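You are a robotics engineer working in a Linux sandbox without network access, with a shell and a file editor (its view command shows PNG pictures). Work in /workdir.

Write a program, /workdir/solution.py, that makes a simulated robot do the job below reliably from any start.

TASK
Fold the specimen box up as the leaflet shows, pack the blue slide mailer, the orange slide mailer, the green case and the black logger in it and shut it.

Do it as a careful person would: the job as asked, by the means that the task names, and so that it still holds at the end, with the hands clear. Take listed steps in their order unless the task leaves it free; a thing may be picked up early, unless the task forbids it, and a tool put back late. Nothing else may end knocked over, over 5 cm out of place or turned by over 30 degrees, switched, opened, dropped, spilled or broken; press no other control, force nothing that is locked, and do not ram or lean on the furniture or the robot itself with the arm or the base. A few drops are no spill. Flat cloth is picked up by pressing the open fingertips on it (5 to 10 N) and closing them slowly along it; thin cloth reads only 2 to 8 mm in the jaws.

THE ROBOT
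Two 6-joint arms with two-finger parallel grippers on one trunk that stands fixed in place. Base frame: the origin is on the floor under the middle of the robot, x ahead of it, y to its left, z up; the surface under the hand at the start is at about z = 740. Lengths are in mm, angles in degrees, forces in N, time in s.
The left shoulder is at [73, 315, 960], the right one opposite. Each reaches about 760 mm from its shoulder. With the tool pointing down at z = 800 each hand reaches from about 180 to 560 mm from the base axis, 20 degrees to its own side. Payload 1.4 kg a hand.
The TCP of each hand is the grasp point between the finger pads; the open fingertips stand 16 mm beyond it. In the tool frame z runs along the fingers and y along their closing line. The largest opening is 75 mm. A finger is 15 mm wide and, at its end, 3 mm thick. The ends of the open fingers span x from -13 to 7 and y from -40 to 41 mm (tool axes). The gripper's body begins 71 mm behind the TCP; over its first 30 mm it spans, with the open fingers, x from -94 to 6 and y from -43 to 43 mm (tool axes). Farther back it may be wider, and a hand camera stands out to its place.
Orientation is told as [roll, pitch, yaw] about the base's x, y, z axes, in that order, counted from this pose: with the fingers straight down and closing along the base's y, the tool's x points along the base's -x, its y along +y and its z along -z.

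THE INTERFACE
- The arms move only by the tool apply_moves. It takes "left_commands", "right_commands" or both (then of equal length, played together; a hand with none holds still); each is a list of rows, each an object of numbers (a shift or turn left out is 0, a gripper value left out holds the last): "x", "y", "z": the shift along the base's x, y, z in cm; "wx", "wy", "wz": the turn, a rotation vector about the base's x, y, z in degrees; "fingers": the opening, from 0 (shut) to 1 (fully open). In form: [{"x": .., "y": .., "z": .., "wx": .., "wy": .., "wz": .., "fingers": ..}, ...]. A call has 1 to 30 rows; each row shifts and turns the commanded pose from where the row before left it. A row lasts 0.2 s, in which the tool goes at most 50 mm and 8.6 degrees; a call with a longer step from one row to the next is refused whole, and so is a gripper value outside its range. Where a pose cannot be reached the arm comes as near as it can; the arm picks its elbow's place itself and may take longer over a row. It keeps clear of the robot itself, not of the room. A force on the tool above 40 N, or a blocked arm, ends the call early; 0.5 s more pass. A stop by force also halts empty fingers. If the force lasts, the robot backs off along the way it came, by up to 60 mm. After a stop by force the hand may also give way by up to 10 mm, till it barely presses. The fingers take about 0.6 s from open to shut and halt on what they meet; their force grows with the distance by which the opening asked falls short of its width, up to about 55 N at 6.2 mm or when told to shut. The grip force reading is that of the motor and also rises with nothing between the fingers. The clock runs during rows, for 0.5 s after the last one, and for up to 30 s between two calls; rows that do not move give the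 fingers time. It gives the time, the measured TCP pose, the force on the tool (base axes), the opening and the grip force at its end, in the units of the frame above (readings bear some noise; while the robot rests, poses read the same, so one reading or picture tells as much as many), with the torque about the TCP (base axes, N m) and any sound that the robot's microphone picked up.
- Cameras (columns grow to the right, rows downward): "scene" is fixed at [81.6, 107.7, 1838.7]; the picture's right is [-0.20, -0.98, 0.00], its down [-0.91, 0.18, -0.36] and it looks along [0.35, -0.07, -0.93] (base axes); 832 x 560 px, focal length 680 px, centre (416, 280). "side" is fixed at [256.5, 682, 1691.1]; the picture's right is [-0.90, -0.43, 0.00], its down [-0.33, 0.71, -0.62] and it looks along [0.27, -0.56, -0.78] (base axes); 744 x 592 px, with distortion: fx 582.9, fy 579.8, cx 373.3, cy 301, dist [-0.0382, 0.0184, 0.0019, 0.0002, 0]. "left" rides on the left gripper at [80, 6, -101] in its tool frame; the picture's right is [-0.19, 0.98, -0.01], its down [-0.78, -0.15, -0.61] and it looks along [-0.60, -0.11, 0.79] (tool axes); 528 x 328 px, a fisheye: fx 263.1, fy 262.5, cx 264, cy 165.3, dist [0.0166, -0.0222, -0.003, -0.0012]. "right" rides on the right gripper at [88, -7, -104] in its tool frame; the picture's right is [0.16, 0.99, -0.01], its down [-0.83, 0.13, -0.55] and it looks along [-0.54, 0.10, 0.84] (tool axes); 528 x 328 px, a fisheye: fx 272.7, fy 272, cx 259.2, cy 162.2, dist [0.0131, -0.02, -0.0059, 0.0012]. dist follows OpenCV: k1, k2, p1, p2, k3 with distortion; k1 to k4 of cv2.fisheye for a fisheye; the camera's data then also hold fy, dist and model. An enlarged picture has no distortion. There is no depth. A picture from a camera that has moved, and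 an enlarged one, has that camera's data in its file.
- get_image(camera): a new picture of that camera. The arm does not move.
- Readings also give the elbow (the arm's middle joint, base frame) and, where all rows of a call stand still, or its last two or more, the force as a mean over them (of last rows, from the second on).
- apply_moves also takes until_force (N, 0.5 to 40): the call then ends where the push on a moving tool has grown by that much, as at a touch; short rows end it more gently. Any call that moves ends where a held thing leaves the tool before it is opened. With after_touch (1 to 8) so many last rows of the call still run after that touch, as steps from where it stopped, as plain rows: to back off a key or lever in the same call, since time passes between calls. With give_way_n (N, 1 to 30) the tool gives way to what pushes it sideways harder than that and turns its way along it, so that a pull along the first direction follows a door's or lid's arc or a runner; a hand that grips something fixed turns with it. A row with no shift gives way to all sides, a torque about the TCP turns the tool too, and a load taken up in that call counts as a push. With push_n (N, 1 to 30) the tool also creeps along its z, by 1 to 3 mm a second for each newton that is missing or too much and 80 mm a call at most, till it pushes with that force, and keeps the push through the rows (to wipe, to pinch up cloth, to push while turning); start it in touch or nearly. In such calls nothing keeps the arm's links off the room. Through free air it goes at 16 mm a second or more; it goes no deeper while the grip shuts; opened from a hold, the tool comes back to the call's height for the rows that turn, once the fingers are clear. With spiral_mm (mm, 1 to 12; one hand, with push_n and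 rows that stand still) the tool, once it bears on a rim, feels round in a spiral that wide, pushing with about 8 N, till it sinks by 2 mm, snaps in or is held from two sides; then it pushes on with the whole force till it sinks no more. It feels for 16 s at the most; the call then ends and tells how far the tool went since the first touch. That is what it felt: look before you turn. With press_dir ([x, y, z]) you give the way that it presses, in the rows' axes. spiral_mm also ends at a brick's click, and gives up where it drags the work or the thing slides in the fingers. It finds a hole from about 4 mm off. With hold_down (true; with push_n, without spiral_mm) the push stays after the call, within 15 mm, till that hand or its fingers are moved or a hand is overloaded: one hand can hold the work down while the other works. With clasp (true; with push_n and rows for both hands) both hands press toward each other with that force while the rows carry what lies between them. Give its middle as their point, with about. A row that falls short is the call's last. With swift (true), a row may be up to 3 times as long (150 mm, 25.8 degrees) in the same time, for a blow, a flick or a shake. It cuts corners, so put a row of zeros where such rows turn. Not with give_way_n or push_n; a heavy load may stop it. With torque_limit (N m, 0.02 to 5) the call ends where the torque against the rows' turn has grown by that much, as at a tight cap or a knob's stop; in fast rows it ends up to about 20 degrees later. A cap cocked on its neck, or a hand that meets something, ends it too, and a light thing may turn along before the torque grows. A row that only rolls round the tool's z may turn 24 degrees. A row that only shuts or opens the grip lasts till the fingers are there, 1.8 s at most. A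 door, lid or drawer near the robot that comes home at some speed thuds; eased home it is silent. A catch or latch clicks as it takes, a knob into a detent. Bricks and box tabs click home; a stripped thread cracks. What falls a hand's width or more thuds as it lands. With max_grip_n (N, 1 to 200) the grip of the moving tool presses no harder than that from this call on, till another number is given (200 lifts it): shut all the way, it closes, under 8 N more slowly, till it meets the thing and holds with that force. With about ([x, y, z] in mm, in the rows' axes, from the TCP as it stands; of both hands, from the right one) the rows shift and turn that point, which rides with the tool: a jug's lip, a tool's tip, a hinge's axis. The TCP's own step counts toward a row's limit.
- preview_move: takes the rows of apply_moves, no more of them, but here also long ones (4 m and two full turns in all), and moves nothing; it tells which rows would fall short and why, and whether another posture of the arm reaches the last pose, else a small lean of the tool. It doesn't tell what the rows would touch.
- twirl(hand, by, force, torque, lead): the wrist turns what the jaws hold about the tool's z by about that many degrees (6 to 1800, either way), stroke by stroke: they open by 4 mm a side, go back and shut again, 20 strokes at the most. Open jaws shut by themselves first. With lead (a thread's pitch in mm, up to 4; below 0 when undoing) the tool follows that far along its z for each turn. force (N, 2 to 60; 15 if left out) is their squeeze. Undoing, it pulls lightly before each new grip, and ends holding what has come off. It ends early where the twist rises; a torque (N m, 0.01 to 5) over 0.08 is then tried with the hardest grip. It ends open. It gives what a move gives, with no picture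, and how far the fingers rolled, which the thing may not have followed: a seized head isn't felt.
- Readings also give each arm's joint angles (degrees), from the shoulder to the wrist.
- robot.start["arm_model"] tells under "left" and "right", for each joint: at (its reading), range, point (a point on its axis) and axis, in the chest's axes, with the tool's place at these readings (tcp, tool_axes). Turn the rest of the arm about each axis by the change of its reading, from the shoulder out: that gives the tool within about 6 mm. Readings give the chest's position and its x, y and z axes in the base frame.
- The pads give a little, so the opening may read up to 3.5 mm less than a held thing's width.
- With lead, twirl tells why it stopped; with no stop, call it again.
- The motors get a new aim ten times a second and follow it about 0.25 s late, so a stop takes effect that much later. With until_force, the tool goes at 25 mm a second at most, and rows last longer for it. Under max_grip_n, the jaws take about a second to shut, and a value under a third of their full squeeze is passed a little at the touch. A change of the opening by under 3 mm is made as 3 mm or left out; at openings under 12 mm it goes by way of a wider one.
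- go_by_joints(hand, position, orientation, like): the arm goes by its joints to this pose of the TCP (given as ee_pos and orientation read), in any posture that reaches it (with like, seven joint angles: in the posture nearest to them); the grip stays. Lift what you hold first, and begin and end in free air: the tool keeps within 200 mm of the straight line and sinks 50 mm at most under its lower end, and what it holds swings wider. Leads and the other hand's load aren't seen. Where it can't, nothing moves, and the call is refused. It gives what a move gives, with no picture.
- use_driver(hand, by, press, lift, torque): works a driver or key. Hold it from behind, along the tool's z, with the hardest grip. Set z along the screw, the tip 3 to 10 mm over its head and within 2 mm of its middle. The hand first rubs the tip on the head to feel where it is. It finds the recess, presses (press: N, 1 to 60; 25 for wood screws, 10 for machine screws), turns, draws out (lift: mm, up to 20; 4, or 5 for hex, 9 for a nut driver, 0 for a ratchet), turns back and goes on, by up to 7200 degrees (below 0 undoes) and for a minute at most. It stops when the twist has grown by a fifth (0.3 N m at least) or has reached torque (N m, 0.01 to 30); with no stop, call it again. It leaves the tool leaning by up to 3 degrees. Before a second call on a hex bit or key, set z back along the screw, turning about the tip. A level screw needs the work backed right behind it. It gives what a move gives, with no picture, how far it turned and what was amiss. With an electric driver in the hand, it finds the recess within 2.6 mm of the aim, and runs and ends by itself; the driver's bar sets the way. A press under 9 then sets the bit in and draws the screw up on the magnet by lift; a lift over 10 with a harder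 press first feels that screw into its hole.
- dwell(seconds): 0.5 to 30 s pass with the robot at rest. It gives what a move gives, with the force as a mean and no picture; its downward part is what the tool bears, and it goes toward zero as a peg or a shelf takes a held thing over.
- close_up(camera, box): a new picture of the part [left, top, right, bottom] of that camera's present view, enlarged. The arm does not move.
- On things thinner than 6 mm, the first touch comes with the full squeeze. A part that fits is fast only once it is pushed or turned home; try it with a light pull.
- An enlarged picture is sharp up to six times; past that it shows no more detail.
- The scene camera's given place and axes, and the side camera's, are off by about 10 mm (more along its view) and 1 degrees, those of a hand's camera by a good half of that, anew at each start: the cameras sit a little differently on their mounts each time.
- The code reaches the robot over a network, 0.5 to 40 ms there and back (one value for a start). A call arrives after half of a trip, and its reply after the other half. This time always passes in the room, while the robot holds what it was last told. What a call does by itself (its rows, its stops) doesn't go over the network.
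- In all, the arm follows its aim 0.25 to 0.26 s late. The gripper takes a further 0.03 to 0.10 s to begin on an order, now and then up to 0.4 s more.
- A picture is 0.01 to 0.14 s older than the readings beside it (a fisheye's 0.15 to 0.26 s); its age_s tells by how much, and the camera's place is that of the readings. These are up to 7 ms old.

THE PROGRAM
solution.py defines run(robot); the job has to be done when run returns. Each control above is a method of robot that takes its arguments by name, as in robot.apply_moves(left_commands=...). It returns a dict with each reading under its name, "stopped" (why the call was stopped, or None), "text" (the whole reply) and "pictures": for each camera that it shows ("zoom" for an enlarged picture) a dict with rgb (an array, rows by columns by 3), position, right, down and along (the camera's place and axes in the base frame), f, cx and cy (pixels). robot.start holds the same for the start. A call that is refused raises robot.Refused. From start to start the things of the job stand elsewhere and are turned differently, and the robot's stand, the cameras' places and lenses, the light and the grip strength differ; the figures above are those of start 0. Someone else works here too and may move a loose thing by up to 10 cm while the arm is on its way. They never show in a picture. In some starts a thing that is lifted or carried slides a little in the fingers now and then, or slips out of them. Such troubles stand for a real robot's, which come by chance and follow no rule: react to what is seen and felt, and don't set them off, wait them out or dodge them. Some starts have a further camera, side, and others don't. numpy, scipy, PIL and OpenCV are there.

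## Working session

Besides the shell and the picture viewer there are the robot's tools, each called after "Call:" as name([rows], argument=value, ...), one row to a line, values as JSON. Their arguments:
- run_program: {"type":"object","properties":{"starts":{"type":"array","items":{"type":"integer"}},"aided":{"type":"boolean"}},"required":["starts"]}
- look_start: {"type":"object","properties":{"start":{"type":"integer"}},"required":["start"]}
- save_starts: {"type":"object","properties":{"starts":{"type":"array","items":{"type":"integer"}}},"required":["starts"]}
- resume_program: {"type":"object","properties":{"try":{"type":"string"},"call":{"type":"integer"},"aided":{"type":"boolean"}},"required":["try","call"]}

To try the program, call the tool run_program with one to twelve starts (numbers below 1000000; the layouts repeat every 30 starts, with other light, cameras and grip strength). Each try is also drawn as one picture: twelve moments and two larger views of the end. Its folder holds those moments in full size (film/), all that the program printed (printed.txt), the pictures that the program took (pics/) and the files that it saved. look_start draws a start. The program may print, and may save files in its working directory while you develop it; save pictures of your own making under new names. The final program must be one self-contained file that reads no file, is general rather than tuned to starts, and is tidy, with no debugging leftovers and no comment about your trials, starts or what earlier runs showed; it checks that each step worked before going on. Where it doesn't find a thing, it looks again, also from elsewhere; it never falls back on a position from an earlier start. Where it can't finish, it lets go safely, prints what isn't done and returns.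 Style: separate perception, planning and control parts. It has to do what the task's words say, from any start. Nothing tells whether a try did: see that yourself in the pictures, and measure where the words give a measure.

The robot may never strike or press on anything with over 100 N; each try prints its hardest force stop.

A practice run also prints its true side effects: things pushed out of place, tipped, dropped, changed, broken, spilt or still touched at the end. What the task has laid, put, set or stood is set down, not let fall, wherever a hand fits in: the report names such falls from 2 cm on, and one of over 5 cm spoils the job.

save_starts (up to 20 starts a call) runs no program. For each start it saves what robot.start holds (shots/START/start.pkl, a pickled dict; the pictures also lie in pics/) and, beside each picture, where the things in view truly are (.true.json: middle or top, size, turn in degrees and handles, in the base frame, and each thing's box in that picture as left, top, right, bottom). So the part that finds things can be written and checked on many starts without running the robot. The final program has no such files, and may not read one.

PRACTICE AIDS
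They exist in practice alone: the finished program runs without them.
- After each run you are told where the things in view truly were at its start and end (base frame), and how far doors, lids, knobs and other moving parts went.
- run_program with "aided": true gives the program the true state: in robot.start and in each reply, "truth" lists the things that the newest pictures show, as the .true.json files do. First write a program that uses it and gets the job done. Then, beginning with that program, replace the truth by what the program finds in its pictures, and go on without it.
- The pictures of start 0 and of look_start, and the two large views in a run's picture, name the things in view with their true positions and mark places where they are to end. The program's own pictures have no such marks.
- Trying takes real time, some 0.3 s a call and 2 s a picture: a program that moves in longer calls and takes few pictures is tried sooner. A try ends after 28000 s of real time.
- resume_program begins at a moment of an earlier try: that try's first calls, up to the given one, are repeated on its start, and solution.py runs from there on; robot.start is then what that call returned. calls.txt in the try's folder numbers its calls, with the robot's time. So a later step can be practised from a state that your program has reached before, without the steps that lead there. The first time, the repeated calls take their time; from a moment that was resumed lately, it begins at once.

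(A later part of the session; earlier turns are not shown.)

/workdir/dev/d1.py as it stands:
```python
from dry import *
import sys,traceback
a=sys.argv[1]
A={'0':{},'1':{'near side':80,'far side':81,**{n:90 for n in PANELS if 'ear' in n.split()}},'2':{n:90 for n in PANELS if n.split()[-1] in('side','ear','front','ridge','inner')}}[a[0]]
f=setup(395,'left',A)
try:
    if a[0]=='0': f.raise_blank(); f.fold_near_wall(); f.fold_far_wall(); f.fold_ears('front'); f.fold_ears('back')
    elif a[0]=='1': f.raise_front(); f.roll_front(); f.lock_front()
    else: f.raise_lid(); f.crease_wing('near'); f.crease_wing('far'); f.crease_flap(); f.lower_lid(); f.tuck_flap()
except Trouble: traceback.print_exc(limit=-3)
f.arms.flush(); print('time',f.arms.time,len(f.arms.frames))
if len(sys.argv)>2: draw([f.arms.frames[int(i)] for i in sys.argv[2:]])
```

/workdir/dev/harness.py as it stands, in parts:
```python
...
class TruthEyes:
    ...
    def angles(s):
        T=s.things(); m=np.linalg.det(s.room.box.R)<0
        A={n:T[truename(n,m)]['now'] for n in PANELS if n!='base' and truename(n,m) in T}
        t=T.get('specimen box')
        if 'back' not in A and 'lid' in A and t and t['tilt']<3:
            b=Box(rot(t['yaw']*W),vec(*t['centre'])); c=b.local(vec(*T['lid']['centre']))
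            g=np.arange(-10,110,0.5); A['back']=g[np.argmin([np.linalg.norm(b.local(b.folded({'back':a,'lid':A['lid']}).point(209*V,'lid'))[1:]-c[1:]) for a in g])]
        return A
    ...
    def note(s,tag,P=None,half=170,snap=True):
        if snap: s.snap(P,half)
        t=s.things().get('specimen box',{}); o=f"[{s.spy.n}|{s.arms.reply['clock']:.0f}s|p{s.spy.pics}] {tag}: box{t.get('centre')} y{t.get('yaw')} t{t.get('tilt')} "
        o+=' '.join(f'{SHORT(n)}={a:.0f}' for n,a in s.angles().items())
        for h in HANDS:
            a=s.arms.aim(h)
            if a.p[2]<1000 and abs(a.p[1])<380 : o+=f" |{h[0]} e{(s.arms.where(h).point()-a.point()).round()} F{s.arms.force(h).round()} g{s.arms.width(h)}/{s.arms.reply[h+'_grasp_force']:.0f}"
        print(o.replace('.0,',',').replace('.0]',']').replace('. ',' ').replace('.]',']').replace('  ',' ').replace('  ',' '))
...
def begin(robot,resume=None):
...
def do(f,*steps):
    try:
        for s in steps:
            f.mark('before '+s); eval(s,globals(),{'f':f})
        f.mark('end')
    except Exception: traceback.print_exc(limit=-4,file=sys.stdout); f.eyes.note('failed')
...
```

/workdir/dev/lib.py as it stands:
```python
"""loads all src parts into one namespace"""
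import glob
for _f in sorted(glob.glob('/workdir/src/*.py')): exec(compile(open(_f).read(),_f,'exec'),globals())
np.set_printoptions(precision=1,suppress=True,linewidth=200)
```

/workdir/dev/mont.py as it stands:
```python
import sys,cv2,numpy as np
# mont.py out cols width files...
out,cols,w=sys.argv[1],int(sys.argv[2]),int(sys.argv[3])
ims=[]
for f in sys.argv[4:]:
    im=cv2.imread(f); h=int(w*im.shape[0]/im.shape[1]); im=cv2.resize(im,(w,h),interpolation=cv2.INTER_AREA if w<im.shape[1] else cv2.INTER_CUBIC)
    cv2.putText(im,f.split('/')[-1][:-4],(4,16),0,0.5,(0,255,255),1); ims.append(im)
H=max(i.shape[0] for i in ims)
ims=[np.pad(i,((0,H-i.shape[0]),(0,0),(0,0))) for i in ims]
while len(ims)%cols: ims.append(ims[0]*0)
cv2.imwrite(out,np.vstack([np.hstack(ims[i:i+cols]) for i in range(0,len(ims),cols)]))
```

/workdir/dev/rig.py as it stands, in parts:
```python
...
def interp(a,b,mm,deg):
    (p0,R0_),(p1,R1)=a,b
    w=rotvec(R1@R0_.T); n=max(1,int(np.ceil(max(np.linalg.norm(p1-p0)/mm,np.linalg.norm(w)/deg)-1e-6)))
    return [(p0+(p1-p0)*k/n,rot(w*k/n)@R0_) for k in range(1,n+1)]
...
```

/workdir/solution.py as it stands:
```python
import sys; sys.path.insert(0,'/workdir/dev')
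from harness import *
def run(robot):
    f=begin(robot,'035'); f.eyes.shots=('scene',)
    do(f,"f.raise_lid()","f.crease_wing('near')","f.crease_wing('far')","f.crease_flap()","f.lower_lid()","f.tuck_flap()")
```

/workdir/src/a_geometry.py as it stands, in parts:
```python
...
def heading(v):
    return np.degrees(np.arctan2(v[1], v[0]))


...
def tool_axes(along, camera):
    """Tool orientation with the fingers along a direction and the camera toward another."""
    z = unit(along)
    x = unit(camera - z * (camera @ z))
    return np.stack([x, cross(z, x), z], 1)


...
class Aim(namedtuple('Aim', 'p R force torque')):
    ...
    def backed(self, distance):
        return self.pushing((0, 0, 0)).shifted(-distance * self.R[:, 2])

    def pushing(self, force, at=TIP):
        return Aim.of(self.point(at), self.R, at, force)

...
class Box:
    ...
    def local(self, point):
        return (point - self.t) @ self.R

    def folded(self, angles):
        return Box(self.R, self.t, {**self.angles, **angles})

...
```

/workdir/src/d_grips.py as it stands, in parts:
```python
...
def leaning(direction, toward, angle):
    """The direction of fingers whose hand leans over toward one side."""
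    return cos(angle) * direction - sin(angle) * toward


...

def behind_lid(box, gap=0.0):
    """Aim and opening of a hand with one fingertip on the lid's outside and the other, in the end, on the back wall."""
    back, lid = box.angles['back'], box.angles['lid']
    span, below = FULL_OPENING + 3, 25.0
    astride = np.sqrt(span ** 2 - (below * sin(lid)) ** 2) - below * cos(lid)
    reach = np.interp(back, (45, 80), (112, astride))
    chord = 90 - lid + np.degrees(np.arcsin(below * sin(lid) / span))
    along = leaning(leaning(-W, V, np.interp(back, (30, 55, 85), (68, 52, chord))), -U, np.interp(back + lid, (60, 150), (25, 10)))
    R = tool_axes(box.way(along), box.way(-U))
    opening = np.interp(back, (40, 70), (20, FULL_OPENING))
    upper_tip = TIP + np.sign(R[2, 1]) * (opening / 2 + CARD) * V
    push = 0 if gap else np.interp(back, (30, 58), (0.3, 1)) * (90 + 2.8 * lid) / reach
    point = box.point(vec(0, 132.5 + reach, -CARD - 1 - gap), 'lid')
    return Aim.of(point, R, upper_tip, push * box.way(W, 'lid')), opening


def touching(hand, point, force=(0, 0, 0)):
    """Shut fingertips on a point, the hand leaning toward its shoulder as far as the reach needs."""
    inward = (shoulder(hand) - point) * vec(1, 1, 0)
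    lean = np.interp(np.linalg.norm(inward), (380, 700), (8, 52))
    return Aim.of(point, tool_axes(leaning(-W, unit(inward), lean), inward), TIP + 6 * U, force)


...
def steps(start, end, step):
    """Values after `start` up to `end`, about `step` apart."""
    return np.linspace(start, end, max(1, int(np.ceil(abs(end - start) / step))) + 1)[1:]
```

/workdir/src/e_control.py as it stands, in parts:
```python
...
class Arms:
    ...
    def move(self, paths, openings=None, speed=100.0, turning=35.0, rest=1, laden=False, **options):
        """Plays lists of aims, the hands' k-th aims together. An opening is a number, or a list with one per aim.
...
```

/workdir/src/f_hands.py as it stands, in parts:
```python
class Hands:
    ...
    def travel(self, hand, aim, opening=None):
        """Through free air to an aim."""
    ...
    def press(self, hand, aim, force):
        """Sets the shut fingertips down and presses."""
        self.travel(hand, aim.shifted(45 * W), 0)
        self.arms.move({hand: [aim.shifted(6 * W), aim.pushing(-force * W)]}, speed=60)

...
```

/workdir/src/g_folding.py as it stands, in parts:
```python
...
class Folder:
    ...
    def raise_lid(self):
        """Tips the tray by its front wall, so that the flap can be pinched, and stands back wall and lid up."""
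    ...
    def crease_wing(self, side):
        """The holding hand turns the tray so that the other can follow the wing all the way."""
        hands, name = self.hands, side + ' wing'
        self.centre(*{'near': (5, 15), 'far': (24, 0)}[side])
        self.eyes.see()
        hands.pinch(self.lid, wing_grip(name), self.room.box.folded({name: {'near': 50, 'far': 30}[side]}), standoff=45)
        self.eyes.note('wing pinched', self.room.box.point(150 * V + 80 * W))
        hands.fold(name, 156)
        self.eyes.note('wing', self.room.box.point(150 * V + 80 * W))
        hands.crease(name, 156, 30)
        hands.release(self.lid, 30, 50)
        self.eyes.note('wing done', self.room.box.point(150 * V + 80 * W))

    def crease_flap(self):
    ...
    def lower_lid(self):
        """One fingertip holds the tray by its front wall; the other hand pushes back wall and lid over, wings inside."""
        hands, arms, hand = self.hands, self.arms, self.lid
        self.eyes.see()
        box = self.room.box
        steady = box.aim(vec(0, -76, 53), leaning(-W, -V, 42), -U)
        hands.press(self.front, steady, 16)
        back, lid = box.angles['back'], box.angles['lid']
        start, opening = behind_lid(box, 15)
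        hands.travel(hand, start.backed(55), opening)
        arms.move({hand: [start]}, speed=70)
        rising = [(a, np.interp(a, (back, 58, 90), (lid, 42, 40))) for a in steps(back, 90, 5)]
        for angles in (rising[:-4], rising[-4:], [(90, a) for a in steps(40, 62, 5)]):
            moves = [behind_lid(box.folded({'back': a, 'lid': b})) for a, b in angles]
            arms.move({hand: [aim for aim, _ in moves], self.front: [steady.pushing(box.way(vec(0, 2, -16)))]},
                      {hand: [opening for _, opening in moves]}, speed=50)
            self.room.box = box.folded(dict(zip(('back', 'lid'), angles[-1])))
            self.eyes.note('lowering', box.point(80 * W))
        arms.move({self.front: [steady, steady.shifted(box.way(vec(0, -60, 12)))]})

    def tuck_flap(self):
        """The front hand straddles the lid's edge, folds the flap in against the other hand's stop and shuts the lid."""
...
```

View /workdir/pics/m.png

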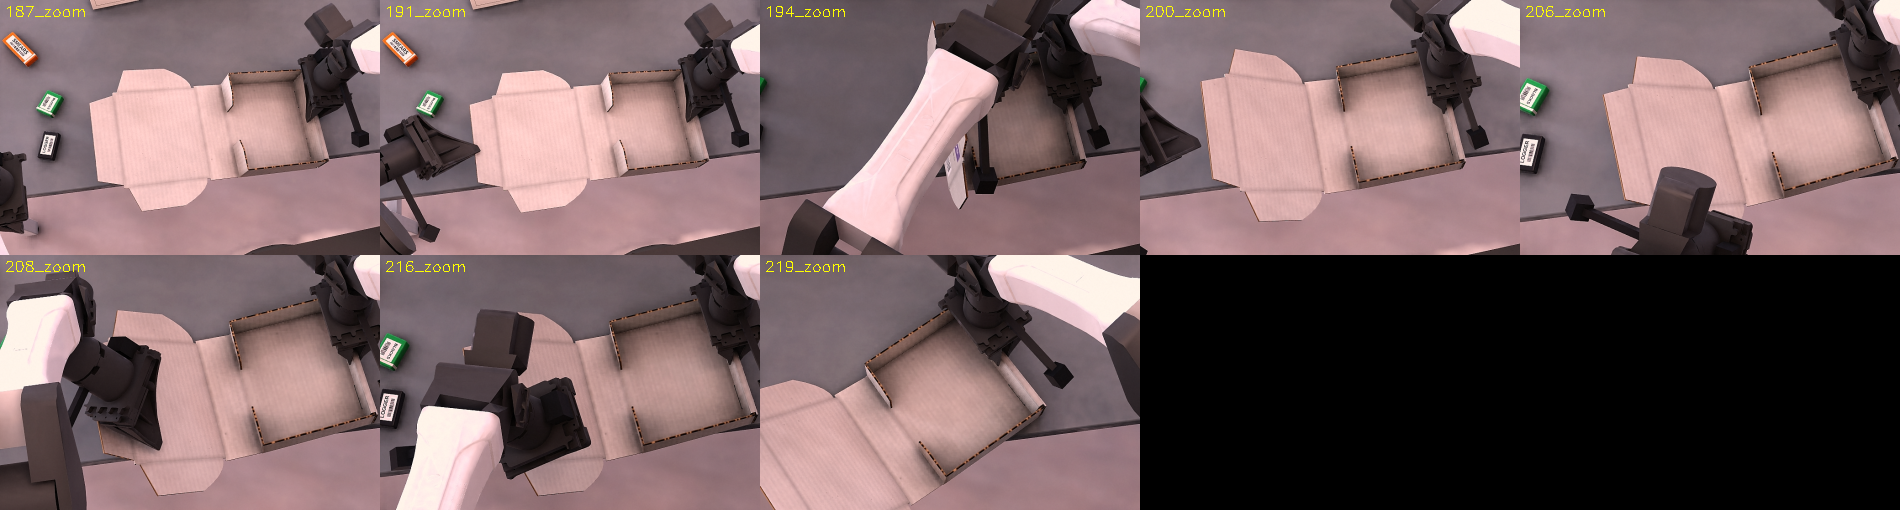

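```bash
cd /workdir
cat dev/fit0.py dev/cal0.py dev/util.py; cat runs/005_start0/solution.py 2>/dev/null | head -60; ls runs/005_start0 runs/005_start0/pics | head -70; ls shots/0 shots/0/pics
```

```text
import sys; sys.path.insert(0,'/workdir/dev')
from util import *
from kin import *
from scipy.ndimage import map_coordinates
from scipy.optimize import least_squares
HALF=np.array([(0,-188.6),(32.7,-188.6),(35,-191.6),(65.7,-191.6),(68,-188.6),(85.5,-188.6),(88.4,-133.4),(92.8,-133.4),(92.8,-87.5),(91.4,-81.5),(91.4,-78.1),(94.9,-78.1),(94.9,-137.2),(130.1,-137.2),(140.2,-117.5),(140.2,-78.1),(142.3,-78.1),(142.3,78.1),(140.2,78.1),(140.2,117.5),(130.1,137.2),(94.9,137.2),(94.9,78.1),(91.4,78.1),(91.4,133.4),(87.2,133.4),(87.2,139),(96.2,141.6),(103.2,146.3),(112,155.4),(121.3,169.7),(129.4,186.2),(129.4,262),(87.2,279.2),(87.2,286),(81,286),(70.2,328),(0,328)],float)
SLOT=np.array([(31.8,-77.2),(31.8,-72.5),(69,-72.5),(69,-77.2)],float)
def edges(half=HALF,slot=SLOT):
    E=[(half[i],half[i+1]) for i in range(len(half)-1)]+[(slot[i],slot[(i+1)%4]) for i in range(4)]
    m=np.array([-1,1.]); return E+[(b*m,a*m) for a,b in E]
def samples(step=4,half=HALF,slot=SLOT):
    P=[];N=[];I=[]
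    for k,(a,b) in enumerate(edges(half,slot)):
        L=np.linalg.norm(b-a)
        if L<6: continue
        t=(b-a)/L; n=np.array([t[1],-t[0]])
        for s in np.linspace(2,L-2,max(2,int(L/step))):
            P.append([*(a+t*s),1.5]); N.append([*n,0]); I.append(k)
    return np.array(P),np.array(N),np.array(I)
def find_edges(cam,gray,Pw,Nw,rng,Tw=None):
    """search along image normal for the bright->dark step; rng in px"""
    px=project(cam,Pw); pn=project(cam,Pw+Nw*0.5)-px
    if Tw is not None:
        t=project(cam,Pw+Tw*0.5)-px; t/=np.linalg.norm(t,axis=1,keepdims=True); n=np.stack([t[:,1],-t[:,0]],1); n*=np.sign((n*pn).sum(1))[:,None]
    else: n=pn/np.linalg.norm(pn,axis=1,keepdims=True)
    s=np.arange(-rng-2,rng+2.01,0.5); Q=px[:,None]+n[:,None]*s[None,:,None]
    H,W=gray.shape
    ok=((Pw-cam['position'])@cam['along']>10)&(px[:,0]>4)&(px[:,0]<W-5)&(px[:,1]>4)&(px[:,1]<H-5)
    v=map_coordinates(gray,[Q[...,1]-0.5*OFF,Q[...,0]-0.5*OFF],order=1,mode='nearest')
    g=v[:,:-2]-v[:,2:]; sc=s[1:-1]
    w=g*np.exp(-0.5*(sc/(rng*0.8))**2)
    k=np.clip(np.argmax(w,1),1,len(sc)-2); i=np.arange(len(k))
    a,b,c=g[i,k-1],g[i,k],g[i,k+1]; d=np.clip(0.5*(a-c)/np.minimum(a-2*b+c,-1e-6),-1,1)
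    off=sc[k]+0.5*d
    ok&=b>8
    return px+n*off[:,None],n,ok,off
OFF=1
def fit(cam,R,t,rngs=(25,15,10,6,4,3),model=None):
    P,N,I=model or samples(); gray=cv2.GaussianBlur(cam['rgb'].astype(np.float32).mean(2),(0,0),0.8)
    T=np.cross(N,[0,0,1.])
    for rng in rngs:
        q,n,ok,off=find_edges(cam,gray,P@R.T+t,N@R.T,rng,T@R.T)
        def res(x): return ((project(cam,P[ok]@(rot(x[:3])@R).T+t+x[3:])-q[ok])*n[ok]).sum(1)
        o=least_squares(res,np.zeros(6),loss='cauchy',f_scale=max(0.4,rng/8)); R=rot(o.x[:3])@R; t=t+o.x[3:]
    r=np.full(len(P),np.nan); r[ok]=o.fun
    return R,t,r,q,n
def draw(cam,R,t):
    im=cam['rgb'][...,::-1].copy(); P,N,I=samples(2); W=P@R.T+t; W=W[(W-cam['position'])@cam['along']>10]
    for p in project(cam,W): cv2.circle(im,(int(p[0]*8-4),int(p[1]*8-4)),6,(0,0,255),-1,cv2.LINE_AA,3)
    return im
if __name__=='__main__':
    np.set_printoptions(precision=1,suppress=True,linewidth=200)
    log=pickle.load(open('runs/005_start0/log.pkl','rb'))
    Rb=rot([0,0,-6.85]); tb=np.array([473,-13,741.2]); k=0
    for e in log:
        cam=e['pic']
        if e['cam'] in('scene','side') and e['n']>2: continue
        R,t,r,q,n=fit(cam,Rb,tb,rngs=(40,25,25,15,10,6,4,3) if e['zoom'] else (20,15,10,10,6,4,3,2))
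        s=f"{e['n']} {e['cam']} {e['zoom']} inl {np.sum(np.abs(r)<1)} med {np.nanmedian(np.abs(r)):.2f}"
        if e['cam'] in('left','right'):
            h=e['cam']; p=np.array(e['r'][h+'_ee_pos']); dR=Rb@R.T; ptrue=dR@(p-t)+tb
            print(s,'tcp err',ptrue-p,'rot',rotvec(dR),'q',np.array(e['r'][h+'_joint angles'])[[0,1,3,4,5,6]])
        else: print(s,t-tb,rotvec(R@Rb.T))
        cv2.imwrite(f'pics/f{k:02d}.png',draw(cam,R,t)); k+=1
from fit0 import *
np.set_printoptions(precision=2,suppress=True,linewidth=200)
log=pickle.load(open('/workdir/runs/005_start0/log.pkl','rb'))
Rb=rot([0,0,-6.85]); tb=np.array([473,-13,741.2])
for h in ('right','left'):
    D=[]
    for e in log:
        if e['cam']!=h or e['zoom']: continue
        cam=e['pic']; R,t,r,_,_=fit(cam,Rb,tb,rngs=(20,15,10,10,6,4,3,2))
        p=np.array(e['r'][h+'_ee_pos']); Rr=from_rpy(e['r'][h+'_orientation']); dR=Rb@R.T
        D.append((ik(h,p,Rr)[0],dR@(p-t)+tb,dR@Rr))
        C=np.stack([cam['right'],cam['down'],cam['along']],1)
    print('mount',Rr.T@(cam['position']-p),(Rr.T@C).T.ravel())
    def torque(q):
        p,R,(S,E,F,W)=fk(h,q); r=unit([*(S-np.array([60,300*SIDE[h],960]))[:2],0])
        G=W+R[:,2]*70; ms=[((S+E)/2,1.4),((E+F)/2,1.0),((F+W)/2,.5),(G,.9)]
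        tq=lambda O,k: sum(m*9.81*((c-O)@r)/1000 for c,m in ms[k:])
        lat=np.array([-r[1],r[0],0]); 
        return np.array([0,tq(S,0),tq(E,1),tq(F,2),SIDE[h]*0.9*9.81*0.07*(-np.cross(R[:,2],[0,0,-1])@np.cross(unit(W-F),lat))*-1,0])
    for grav in (0,1):
        def res(x,full=True):
            o=[]
            for q,pt,Rt in D:
                p,R,_=fk(h,q+x[:6]+grav*torque(q)*np.r_[0,x[12:15],0,0]); p=p+R@x[6:9]; R=R@rot(x[9:12])
                o+=[*(p-pt),*(rotvec(R@Rt.T)*3)]
            return np.r_[o,x[:6]*.1,x[6:9]*.05,x[9:12]*.5,x[12:]*.3]
        o=least_squares(res,np.zeros(15)); print(h,o.x); print(o.fun[:6*len(D)].reshape(-1,6).std(0), np.abs(o.fun[:6*len(D)].reshape(-1,6)).max(0))
import json, numpy as np, cv2, pickle
def loadpic(path):
    d=json.load(open(path.replace('.png','.json')))
    d={k:(np.array(v) if isinstance(v,list) else v) for k,v in d.items()}
    d['rgb']=cv2.imread(path)[:,:,::-1].copy()
    return d
def project(cam,P):
    P=np.asarray(P,float); d=P-cam['position']
    x=d@cam['right']; y=d@cam['down']; z=d@cam['along']
    f=cam['f']; fy=cam.get('fy',f); m=cam.get('model')
    if m=='fisheye':
        r=np.hypot(x,y); th=np.arctan2(r,z); k=cam['dist']; t2=th*th
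        td=th*(1+t2*(k[0]+t2*(k[1]+t2*(k[2]+t2*k[3])))); s=td/np.maximum(r,1e-9)
        a,b=x*s,y*s
    else:
        a,b=x/z,y/z
        if m=='radial':
            k1,k2,p1,p2,k3=cam['dist']; r2=a*a+b*b; q=1+r2*(k1+r2*(k2+r2*k3))
            a,b=a*q+2*p1*a*b+p2*(r2+2*a*a), b*q+p1*(r2+2*b*b)+2*p2*a*b
    return np.stack([f*a+cam['cx'],fy*b+cam['cy']],-1)
import sys; sys.path.insert(0,'/workdir/dev')
from rig import *
def run(robot):
    g=Rig(robot)
    g.zoom('scene',[480,60,740],210)
    g.zoom('side',[480,60,740],230)
    for h,sg in (('right',-1),('left',1)):
        home=g.cmd[h]
        for tip,tilt,hd,roll in (([450,100*sg,830],0,-20*sg,0),([450,100*sg,780],20,-30*sg,0),([470,0,780],30,-35*sg,0),([470,0,780],30,-35*sg,80),([470,0,780],30,-35*sg,-80),([470,100*sg,790],45,-80*sg,0),([350,0,780],0,-45*sg,0),([560,0,780],40,-30*sg,0)):
            P=tilted(h,tip,tilt,hd,roll); print(margin(h,*P))
            g.play(**{h:[P]},hold=2,fl=1,fr=1); g.say('go',[h])
            g.look(h)
            if roll==0 and tilt in (20,45): g.look(h,[100,30,428,230])
            g.zoom('scene',tip,150)
        g.play(**{h:[home]})
    g.save()
runs/005_start0:
calls.txt
film.png
log.pkl
printed.txt
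solution.py
shots/0:
pics
start.pkl

shots/0/pics:
000_left.json
000_left.png
000_left.true.json
000_right.json
000_right.png
000_right.true.json
000_scene.json
000_scene.png
000_scene.true.json
000_side.json
000_side.png
000_side.true.jsonls: cannot access 'runs/005_start0/pics': No such file or directory
```

```bash
cd /workdir && python3 dev/mont.py pics/m.png 5 400 $(for i in $(seq 0 29); do ls shots/$i/pics/*scene.png; done); python3 - <<'E'
import pickle,numpy as np
for s in range(30):
    st=pickle.load(open(f'/workdir/shots/{s}/start.pkl','rb')); P=st['pictures']; c=P['scene']
    print(s,np.round(c['position']),np.round(c['along'],2),c['rgb'].shape[:2],round(c['f']),c.get('model'),'| side',np.round(P['side']['position']) if 'side' in P else None, P['left'].get('model'),P['left']['rgb'].shape[:2],round(P['left']['f']))
print({k:(v if k!='rgb' else v.shape) for k,v in P['left'].items()})
E
```

```text
0 [  82.  108. 1839.] [ 0.35 -0.07 -0.93] (560, 832) 680 None | side [ 256.  682. 1691.] fisheye (328, 528) 263
1 [ -47.  132. 2162.] [ 0.32 -0.04 -0.95] (560, 832) 769 None | side [ 225.  629. 1722.] fisheye (328, 528) 281
2 [ 530.  198. 1876.] [ 0.07 -0.15 -0.99] (560, 832) 563 None | side [ 518. -710. 1459.] fisheye (328, 528) 261
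3 [ 333.  -17. 1756.] [ 0.13  0.27 -0.95] (560, 832) 512 None | side [  90. -835. 2114.] fisheye (328, 528) 276
4 [ 269.  118. 1805.] [ 0.22  0.01 -0.97] (560, 832) 577 None | side [ 423.  963. 1858.] fisheye (328, 528) 265
5 [ 194. -144. 1817.] [ 0.29  0.14 -0.95] (560, 832) 666 None | side [ 482.  891. 1908.] fisheye (328, 528) 276
6 [ 392.  195. 1838.] [ 0.14 -0.02 -0.99] (560, 832) 674 None | side [ 325.  892. 1503.] fisheye (328, 528) 268
7 [ 229.  405. 1795.] [ 0.12 -0.26 -0.96] (560, 832) 463 None | side [-115. -294. 1624.] fisheye (328, 528) 265
8 [ 473. -601. 1589.] [-0.05  0.62 -0.78] (560, 832) 520 None | side [ 228. 1040. 1701.] fisheye (328, 528) 272
9 [ 329.  198. 1810.] [ 0.16  0.   -0.99] (560, 832) 742 None | side [  52.  744. 1941.] fisheye (328, 528) 295
10 [ 196. -297. 2094.] [ 0.23  0.34 -0.91] (560, 832) 696 None | side [ 302. -590. 1484.] fisheye (328, 528) 271
11 [ 109.   32. 1812.] [ 0.25 -0.09 -0.96] (560, 832) 541 None | side [  95.  652. 1470.] fisheye (328, 528) 275
12 [ 748.  332. 1713.] [-0.37 -0.07 -0.93] (560, 832) 654 None | side [ 398. -446. 1465.] fisheye (328, 528) 274
13 [ 276.   36. 1865.] [ 0.14  0.05 -0.99] (560, 832) 628 None | side [1166.  -12. 1563.] fisheye (328, 528) 276
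14 [ 162.   50. 2174.] [ 0.26 -0.05 -0.96] (560, 832) 769 None | side [ 298. -572. 1572.] fisheye (328, 528) 269
15 [ 589.   79. 1804.] [-0.2   0.05 -0.98] (560, 832) 570 None | side [  -82. -1216.  1832.] fisheye (328, 528) 281
16 [ 632.  -81. 1755.] [-0.24  0.02 -0.97] (560, 832) 700 None | side [  73. 1248. 1875.] fisheye (328, 528) 252
17 [ 111. -134. 1764.] [ 0.35  0.13 -0.93] (560, 832) 762 None | side [ 580. -698. 1424.] fisheye (328, 528) 276
18 [ 410.  312. 2158.] [ 0.05 -0.1  -0.99] (560, 832) 624 None | side [ 445.  730. 1608.] fisheye (328, 528) 252
19 [ 559.  167. 1798.] [-0.11 -0.07 -0.99] (560, 832) 620 None | side [ 346. -581. 1374.] fisheye (328, 528) 285
20 [ 306.   -4. 1772.] [ 0.21  0.09 -0.97] (560, 832) 656 None | side [1010.  432. 1480.] fisheye (328, 528) 260
21 [ 750.  234. 2060.] [-0.37 -0.01 -0.93] (560, 832) 769 None | side [-170. 1182. 1494.] fisheye (328, 528) 274
22 [ 181.  291. 1838.] [ 0.23 -0.11 -0.97] (560, 832) 736 None | side [ 687. -395. 1628.] fisheye (328, 528) 276
23 [ 564. -106. 1714.] [-0.22  0.26 -0.94] (560, 832) 627 None | side [  -5.  769. 1325.] fisheye (328, 528) 284
24 [ 252.  185. 1832.] [ 0.2  -0.05 -0.98] (560, 832) 769 None | side [ 115.  866. 1900.] fisheye (328, 528) 264
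25 [ 311.  173. 1814.] [ 0.17 -0.02 -0.99] (560, 832) 670 None | side [ 284.  842. 1523.] fisheye (328, 528) 257
26 [ 293.  232. 1832.] [ 0.14 -0.13 -0.98] (560, 832) 442 None | side [ 292.  853. 1426.] fisheye (328, 528) 263
27 [ 614.  123. 1792.] [-0.23  0.   -0.97] (560, 832) 718 None | side [ 256. -426. 1627.] fisheye (328, 528) 271
28 [ 395.  248. 1796.] [ 0.13 -0.16 -0.98] (560, 832) 465 None | side [1147.  144. 1563.] fisheye (328, 528) 268
29 [  73.  220. 2134.] [ 0.31  0.06 -0.95] (560, 832) 769 None | side [ -11. 1248. 1544.] fisheye (328, 528) 292
{'position': array([ 202.8,  416.7, 1065.3]), 'right': array([ 0.0625,  0.9937, -0.0935]), 'down': array([ 0.8379, -0.0013,  0.5458]), 'along': array([ 0.5421, -0.1125, -0.8328]), 'f': 292.3, 'cx': 264.7, 'cy': 162.8, 'fy': 291.6, 'dist': array([-0.0298, -0.0294, -0.0085, -0.0008]), 'model': 'fisheye', 'age_s': 0.231, 'rgb': (328, 528, 3)}
```

View /workdir/pics/m.png

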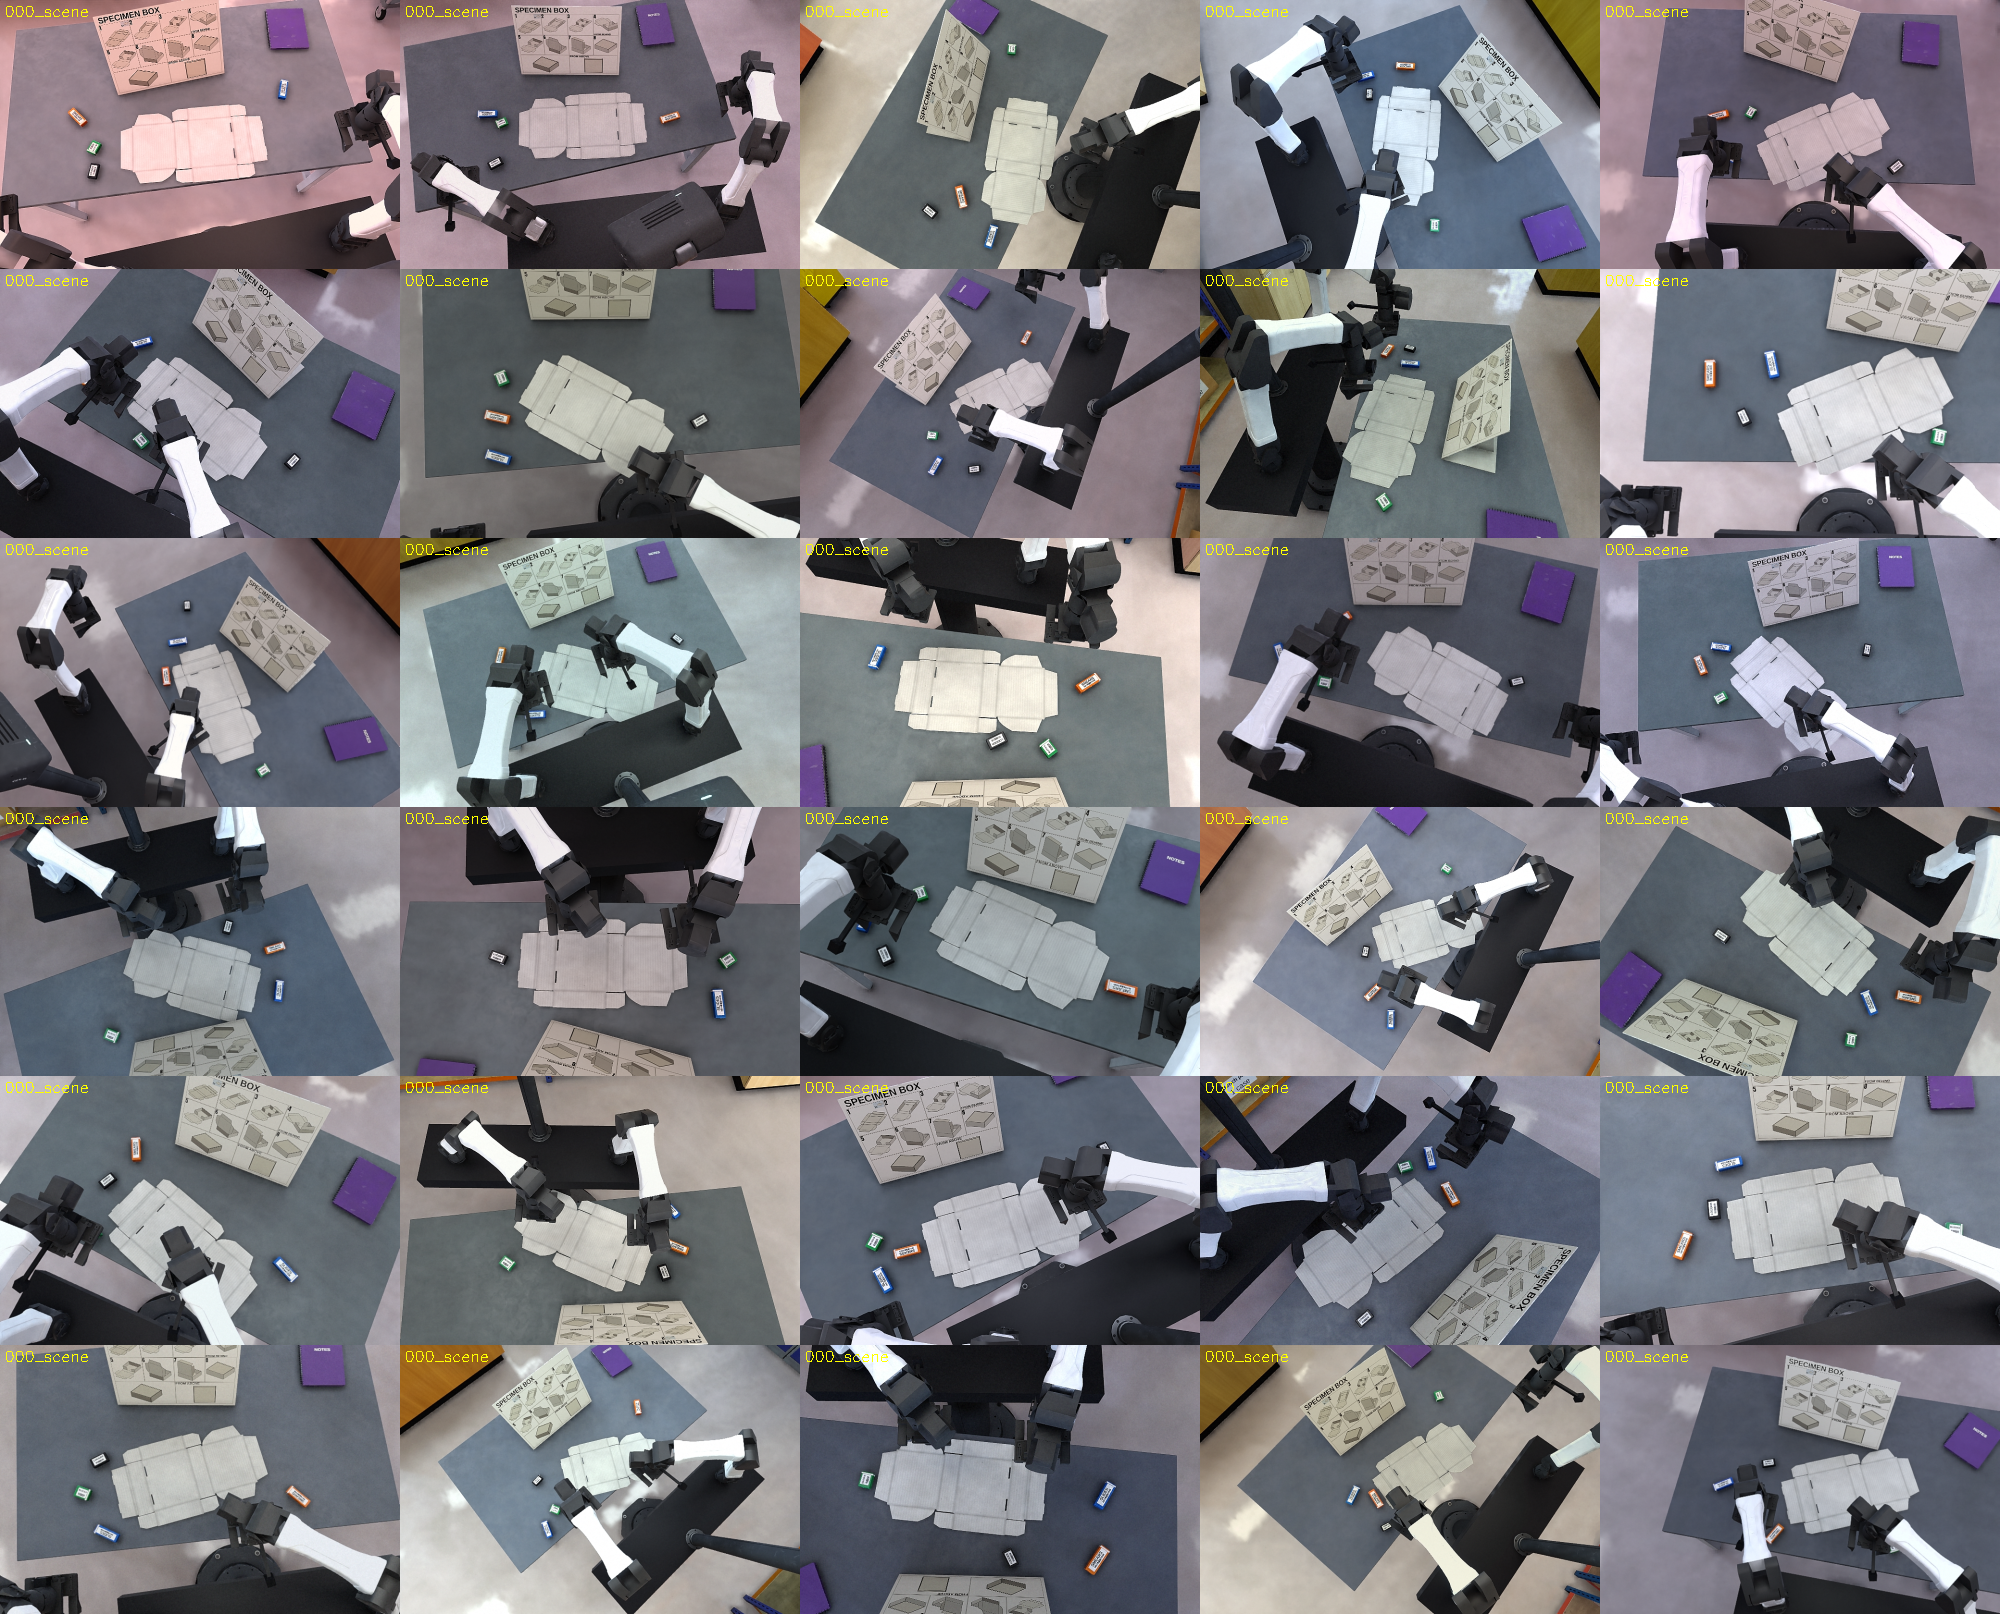

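```bash
cd /workdir && python3 - <<'E'
s=open('src/g_folding.py').read()
s=s.replace("{'near': 50, 'far': 30}[side]","50")
a=s.index("        hands.press(self.front, steady, 16)")
b=s.index("        arms.move({self.front: [steady, steady.shifted")
s=s[:a]+'''        hands.press(self.front, steady, 24)
        back, lid = box.angles['back'], box.angles['lid']
        start, opening = behind_lid(box, 112, 15)
        hands.travel(hand, start.backed(55), opening)
        arms.move({hand: [start]}, speed=70)
        bent = min(lid + 12, 42)
        stages = np.array([(back, lid, 112), (72 - bent, bent, 90), (100 - bent, bent, 20), (90, bent, 20), (90, 44, 56), (90, 60, 62)])
        for a, b in zip(stages, stages[1:]):
            states = a + (b - a) * steps(0, 1, 0.2)[:, None]
            moves = [behind_lid(box.folded({'back': back, 'lid': lid}), reach) for back, lid, reach in states]
            arms.move({hand: [aim for aim, _ in moves], self.front: [steady.pushing(box.way(vec(0, 2, -24)))]},
                      {hand: [opening for _, opening in moves]}, speed=50)
            self.room.box = box.folded({'back': b[0], 'lid': b[1]})
            self.eyes.note('lowering', box.point(80 * W))
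'''+s[b:]
open('src/g_folding.py','w').write(s)
s=open('src/d_grips.py').read()
a=s.index("def behind_lid"); b=s.index("def touching(")
s=s[:a]+'''def behind_lid(box, reach, gap=0.0):
    """Aim and opening of a hand with one fingertip on the lid, `reach` from its crease, and the other toward the back wall."""
    back, lid = box.angles['back'], box.angles['lid']
    point = box.point(vec(0, 132.5 + reach, -CARD - 1 - gap), 'lid')
    chord = box.local(point) - vec(0, 84.5, 26)
    astride = np.clip((back - 60) / 30, 0, 1)
    lean = (1 - astride) * np.interp(back + lid, (50, 100), (68, 60)) + astride * min(heading(chord[1:] * (-1, 1)), 62)
    opening = (1 - astride) * 12 + astride * min(np.linalg.norm(chord) - 3, FULL_OPENING)
    R = tool_axes(box.way(leaning(leaning(-W, V, lean), -U, np.interp(back + lid, (60, 150), (25, 10)))), box.way(-U))
    upper_tip = TIP + np.sign(R[2, 1]) * (opening / 2 + CARD) * V
    push = 0 if gap else min(4 * back / (reach + 51 * cos(lid)), 4.5 * lid / reach)
    return Aim.of(point, R, upper_tip, push * box.way(W, 'lid')), opening


'''+s[b:]
open('src/d_grips.py','w').write(s)
s=open('dev/d1.py').read()
s=s.replace("f.raise_lid(); f.crease","f.raise_lid(); f.room.box=f.room.box.folded({'back':11,'lid':33}) if a=='2b' else f.room.box; f.crease")
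open('dev/d1.py','w').write(s)
E
cd dev; python3 d1.py 2; python3 d1.py 2b
```

```text
15 pinch:44<crease_wing:231 | l plate -5 
17 carry:51<fold:63<crease_wing:233 | l lid -1 fing, l flap -22 body
18 carry:51<fold:63<crease:67 | l lid -1 fing, l flap -22 body
19 carry:51<fold:63<crease:69 | l lid -1 fing, l flap -14 body
26 carry:51<fold:63<crease_wing:233 | l lid -1 fing, l flap -22 body
27 carry:51<fold:63<crease:67 | l lid -1 fing, l flap -22 body
28 carry:51<fold:63<crease:69 | l lid -1 fing, l flap -14 body
55 tuck_flap:314 | r lid -3 fing, r flap -2 fing
56 tuck_flap:316 | r lid -3 fing
57 lift_off:30<tuck_flap:318 | r lid -3 fing
time 231.19999999999803 58
15 pinch:44<crease_wing:231 | l plate -14 
16 pinch:45<crease_wing:231 | l plate -7 
17 carry:51<fold:63<crease_wing:233 | l lid -1 fing, l flap -22 body
18 carry:51<fold:63<crease:67 | l lid -1 fing, l flap -22 body
19 carry:51<fold:63<crease:69 | l lid -1 fing, l flap -14 body
26 carry:51<fold:63<crease_wing:233 | l lid -1 fing, l flap -22 body
27 carry:51<fold:63<crease:67 | l lid -1 fing, l flap -22 body
28 carry:51<fold:63<crease:69 | l lid -1 fing, l flap -14 body
55 tuck_flap:314 | r lid -3 fing, r flap -2 fing
56 tuck_flap:316 | r lid -3 fing
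57 lift_off:30<tuck_flap:318 | r lid -3 fing
time 229.19999999999794 58
```

```bash
cd /workdir && cat > solution.py <<'E'
import sys; sys.path.insert(0,'/workdir/dev')
from harness import *
def run(robot):
    f=begin(robot,'036'); f.eyes.shots=('side',)
    f.room.box=f.room.box.folded({'back':11,'lid':33})
    do(f,"f.crease_wing('near')","f.crease_wing('far')","f.crease_flap()","f.lower_lid()","f.tuck_flap()")
E
cat > dev/o <<'E'
#!/bin/bash
cat $(ls -d /workdir/runs/${1:-}* | tail -1)/out.txt | sed -E "s/ [a-z]+=-?[01]\b//g" | sed -E 's/ (front|ridge|inner|fs|ns|ffe|nfe|fbe|nbe)=(8[89]|9[01])\b//g' | sed 's/  */ /g; s/\[ /[/g; s/-0\b/0/g' | grep -v '^ *~*\^*$'
E
```

```text
(no output)
```

Call:
resume_program(try="036_start0", call=164, aided=true)

```text
start 0: the program ran to its end; ended at 663 s after 70 calls; force stops 0; side effects: referral lid is still touched; picture: runs/037_start0/film.png
truly, at the start (base frame, mm): specimen box middle [473.0, -13.0, 741.0], turned -7.0 degrees; blue slide mailer middle [622.0, -324.0, 748.0], turned -24.0 degrees; specimen box inside top [473.0, -11.0, 743.0], turned -7.0 degrees; orange slide mailer middle [668.0, 454.0, 748.0], turned -146.0 degrees; green case middle [535.0, 404.0, 749.0], turned 144.0 degrees; black logger middle [449.0, 414.0, 748.0], turned -19.0 degrees; specimen box inner wall middle [453.0, -176.0, 741.0], turned to -0.0 degrees (shut 90.0, open 0.0); specimen box wall top middle [456.0, -148.0, 741.0], turned to -0.0 degrees (shut 90.0, open 0.0); specimen box left front ear middle [344.0, -105.0, 741.0], turned to -0.0 degrees (shut 90.0, open 0.0); specimen box front wall middle [460.0, -119.0, 741.0], turned to -0.0 degrees (shut 90.0, open 0.0); specimen box right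 front ear middle [576.0, -133.0, 741.0], turned to -0.0 degrees (shut 90.0, open 0.0)
truly, at the end (base frame, mm): specimen box middle [397.0, 5.0, 741.0], turned 0.0 degrees; blue slide mailer middle [622.0, -324.0, 748.0], turned -24.0 degrees; specimen box inside top [397.0, 7.0, 743.0], turned 0.0 degrees; orange slide mailer middle [668.0, 454.0, 748.0], turned -146.0 degrees; green case middle [535.0, 404.0, 749.0], turned 144.0 degrees; black logger middle [449.0, 414.0, 748.0], turned -19.0 degrees; specimen box lid flap middle [397.0, -58.0, 880.0], turned to -5.9 degrees (shut 90.0, open 0.0); specimen box wall top middle [397.0, -73.0, 793.0], turned to 85.5 degrees (shut 90.0, open 0.0); specimen box back wall middle [397.0, 90.0, 767.0], turned to 83.9 degrees (shut 90.0, open 0.0); specimen box lid middle [397.0, 26.0, 830.0], turned to 66.6 degrees (shut 90.0, open 0.0); specimen box left back ear middle [333.0, 84.0, 767.0], turned to 89.2 degrees (shut 90.0, open 0.0); specimen box inner wall middle [397.0, -69.0, 768.0], turned to 93.6 degrees (shut 90.0, open 0.0); specimen box front wall middle [397.0, -76.0, 767.0], turned to 89.4 degrees (shut 90.0, open 0.0); specimen box right back ear middle [460.0, 84.0, 767.0], turned to 89.2 degrees (shut 90.0, open 0.0); specimen box left lid wing middle [310.0, 13.0, 814.0], turned to 90.1 degrees (shut 90.0, open 0.0); specimen box right lid wing middle [484.0, 14.0, 814.0], turned to 89.8 degrees (shut 90.0, open 0.0)
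truly, parts that move: specimen box inner wall turns from 90 (shut) to 0 (open) degrees: -0 at the start, -0 to 94.3 on the way, 93.6 at the end; specimen box wall top turns from 90 (shut) to 0 (open) degrees: -0 at the start, -0 to 86.9 on the way, 85.5 at the end; specimen box left front ear turns from 90 (shut) to 0 (open) degrees: -0 at the start, -0 to 90.3 on the way, 89.6 at the end; specimen box front wall turns from 90 (shut) to 0 (open) degrees: -0 at the start, -0 to 90.5 on the way, 89.4 at the end; specimen box right front ear turns from 90 (shut) to 0 (open) degrees: -0 at the start, -0 to 90.2 on the way, 90.2 at the end; specimen box right side turns from 90 (shut) to 0 (open) degrees: 89 at the start, 89 to 89.1 on the way, 89 at the end; specimen box left side turns from 90 (shut) to 0 (open) degrees: 89 at the start, 89 to 89.1 on the way, 89.1 at the end; specimen box right back ear turns from 90 (shut) to 0 (open) degrees: 90 at the start, 89.2 to 101.8 on the way, 89.2 at the end
```

```bash
cd /workdir && dev/o ; dev/m 037 5 380
```

```text
== before f.crease_wing('near'): call 164
[170|470s|p1] wing pinched: box[412, -1, 742] y4.0 t0 ridge=87 inner=94 lid=30 nw=49 back=13 |l e[-4 6 -6] F[0 0 0] g2.4/20 |r e[1 -2 0] F[1 1 1] g8.6/55
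[172|474s|p2] wing: box[410, -1, 741] y5.0 t0 ridge=87 inner=94 lid=34 nw=153 back=6 |l e[0 5 -4] F[0 -1 0] g2.8/22 |r e[1 -3 0] F[0 1 0] g8.6/55
[178|512s|p3] wing done: box[411, -1, 741] y4.0 t0 ridge=87 inner=94 lid=33 nw=92 back=8 |l e[-5 9 -5] F[0 0 0] g30.4/0 |r e[1 -2 0] F[1 1 1] g8.6/55
== before f.crease_wing('far'): call 178
[183|520s|p4] wing pinched: box[395, 1, 742] y24.0 t0 ridge=87 inner=94 lid=30 fw=48 back=8 |l e[-9 3 -4] F[0 -1 1] g2.2/55 |r e[0 1 1] F[0 1 2] g8.6/55
[185|525s|p5] wing: box[395, 5, 742] y22.0 t0 ridge=87 inner=94 lid=28 flap=-11 fw=153 back=10 |l e[-5 7 -5] F[0 0 2] g2.0/55 |r e[-1 3 1] F[0 0 0] g8.6/55
[191|562s|p6] wing done: box[394, 4, 742] y22.0 t0 ridge=86 inner=94 lid=30 fw=92 back=8 |l e[-3 8 -5] F[1 1 1] g30.0/0 |r e[-2 2 1] F[2 0 0] g8.6/55
== before f.crease_flap(): call 191
[197|579s|p7] flap: box[394, 1, 742] y0.0 t0 ridge=86 inner=94 lid=27 flap=108 fw=92 nw=92 back=6 |l e[-1 0 -6] F[0 0 0] g2.0/55 |r e[0 0 0] F[1 2 1] g8.6/55
[203|587s|p8] flap done: box[394, 1, 741] y0.0 t0 ridge=86 inner=94 lid=27 flap=54 nw=92 back=11 |l e[-4 5 -5] F[1 0 -1] g30.0/0 |r e[1 0 0] F[1 -1 -1] g34.8/0
== before f.lower_lid(): call 203
[209|604s|p9] lowering: box[394, 1, 741] y0.0 t0 ridge=86 inner=94 back=21 lid=49 flap=54 fw=92 nw=92 |l e[-6 4 -6] F[0 0 0] g12.0/0 |r e[-4 -6 -8] F[-1 -1 22] g0.0/43
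[211|607s|p10] lowering: box[394, 1, 741] y0.0 t0 ridge=86 inner=94 back=41 lid=66 fw=92 nw=92 |l e[-5 3 -5] F[0 4 2] g12.0/0 |r e[-4 -6 -8] F[0 -1 21] g0.0/43
[213|609s|p11] lowering: box[394, 1, 741] y0.0 t0 ridge=86 inner=94 back=77 lid=56 flap=54 fbe=102 nbe=102 nw=91 |l e[-6 -1 2] F[1 3 6] g41.2/2 |r e[-4 -6 -8] F[-1 -1 22] g0.0/42
[215|611s|p12] lowering: box[394, 1, 741] y0.0 t0 ridge=86 inner=94 back=86 lid=56 flap=54 fbe=94 nbe=94 nw=91 |l e[-7 7 -15] F[-1 1 0] g74.8/0 |r e[-4 -6 -8] F[0 -1 22] g0.0/42
[217|612s|p13] lowering: box[394, 1, 741] y0.0 t0 ridge=86 inner=94 back=91 lid=67 flap=54 fbe=94 nbe=94 nw=91 |l e[-8 12 -16] F[0 1 2] g74.8/0 |r e[-4 -6 -8] F[1 -1 22] g0.0/43
== before f.tuck_flap(): call 218
[221|619s|p14] taken: box[394, -1, 741] y0.0 t0 ridge=86 inner=94 back=91 lid=68 flap=54 fbe=94 nbe=94 nw=91 |l e[-5 7 -8] F[0 1 0] g74.8/0 |r e[-2 0 -6] F[0 0 1] g70.2/0
 [222] ['stopped in row 6 (right hand): the held thing left the tool; the commanded pose is now the measured one']
[224|623s|p15] flap in: box[396, 9, 767] y0.0 t18 ridge=86 inner=94 back=87 lid=90 flap=23 nw=90 |l e[-5 7 -9] F[0 13 0] g75.0/2 |r e[1 -9 3] F[2 -13 6] g33.6/10
[226|625s|p16] tucked: box[397, 10, 761] y1.0 t14 ridge=86 inner=94 back=87 lid=89 flap=33 nw=90 |l e[-5 7 -9] F[0 13 1] g75.0/2 |r e[3 -5 14] F[-1 -14 8] g33.4/9
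[228|628s|p17] shut: box[396, 7, 741] y0.0 t0 ridge=86 inner=94 back=88 lid=91 flap=-13 nw=90 |l e[0 3 -5] F[0 2 0] g74.8/0 |r e[-2 0 -3] F[0 0 14] g60.8/2
[232|652s|p18] off: box[397, 5, 741] y0.0 t0 ridge=86 inner=94 back=84 lid=67 flap=-6 nw=90 |l e[-3 -1 0] F[1 0 0] g74.8/0 |r e[1 6 0] F[0 0 0] g60.4/0
[234|663s|p19] later: box[397, 5, 741] y0.0 t0 ridge=86 inner=94 back=84 lid=67 flap=-6 nw=90 |l e[-3 -1 0] F[0 -1 0] g74.8/0 |r e[2 6 0] F[0 0 -1] g60.4/0
== end: call 234
```

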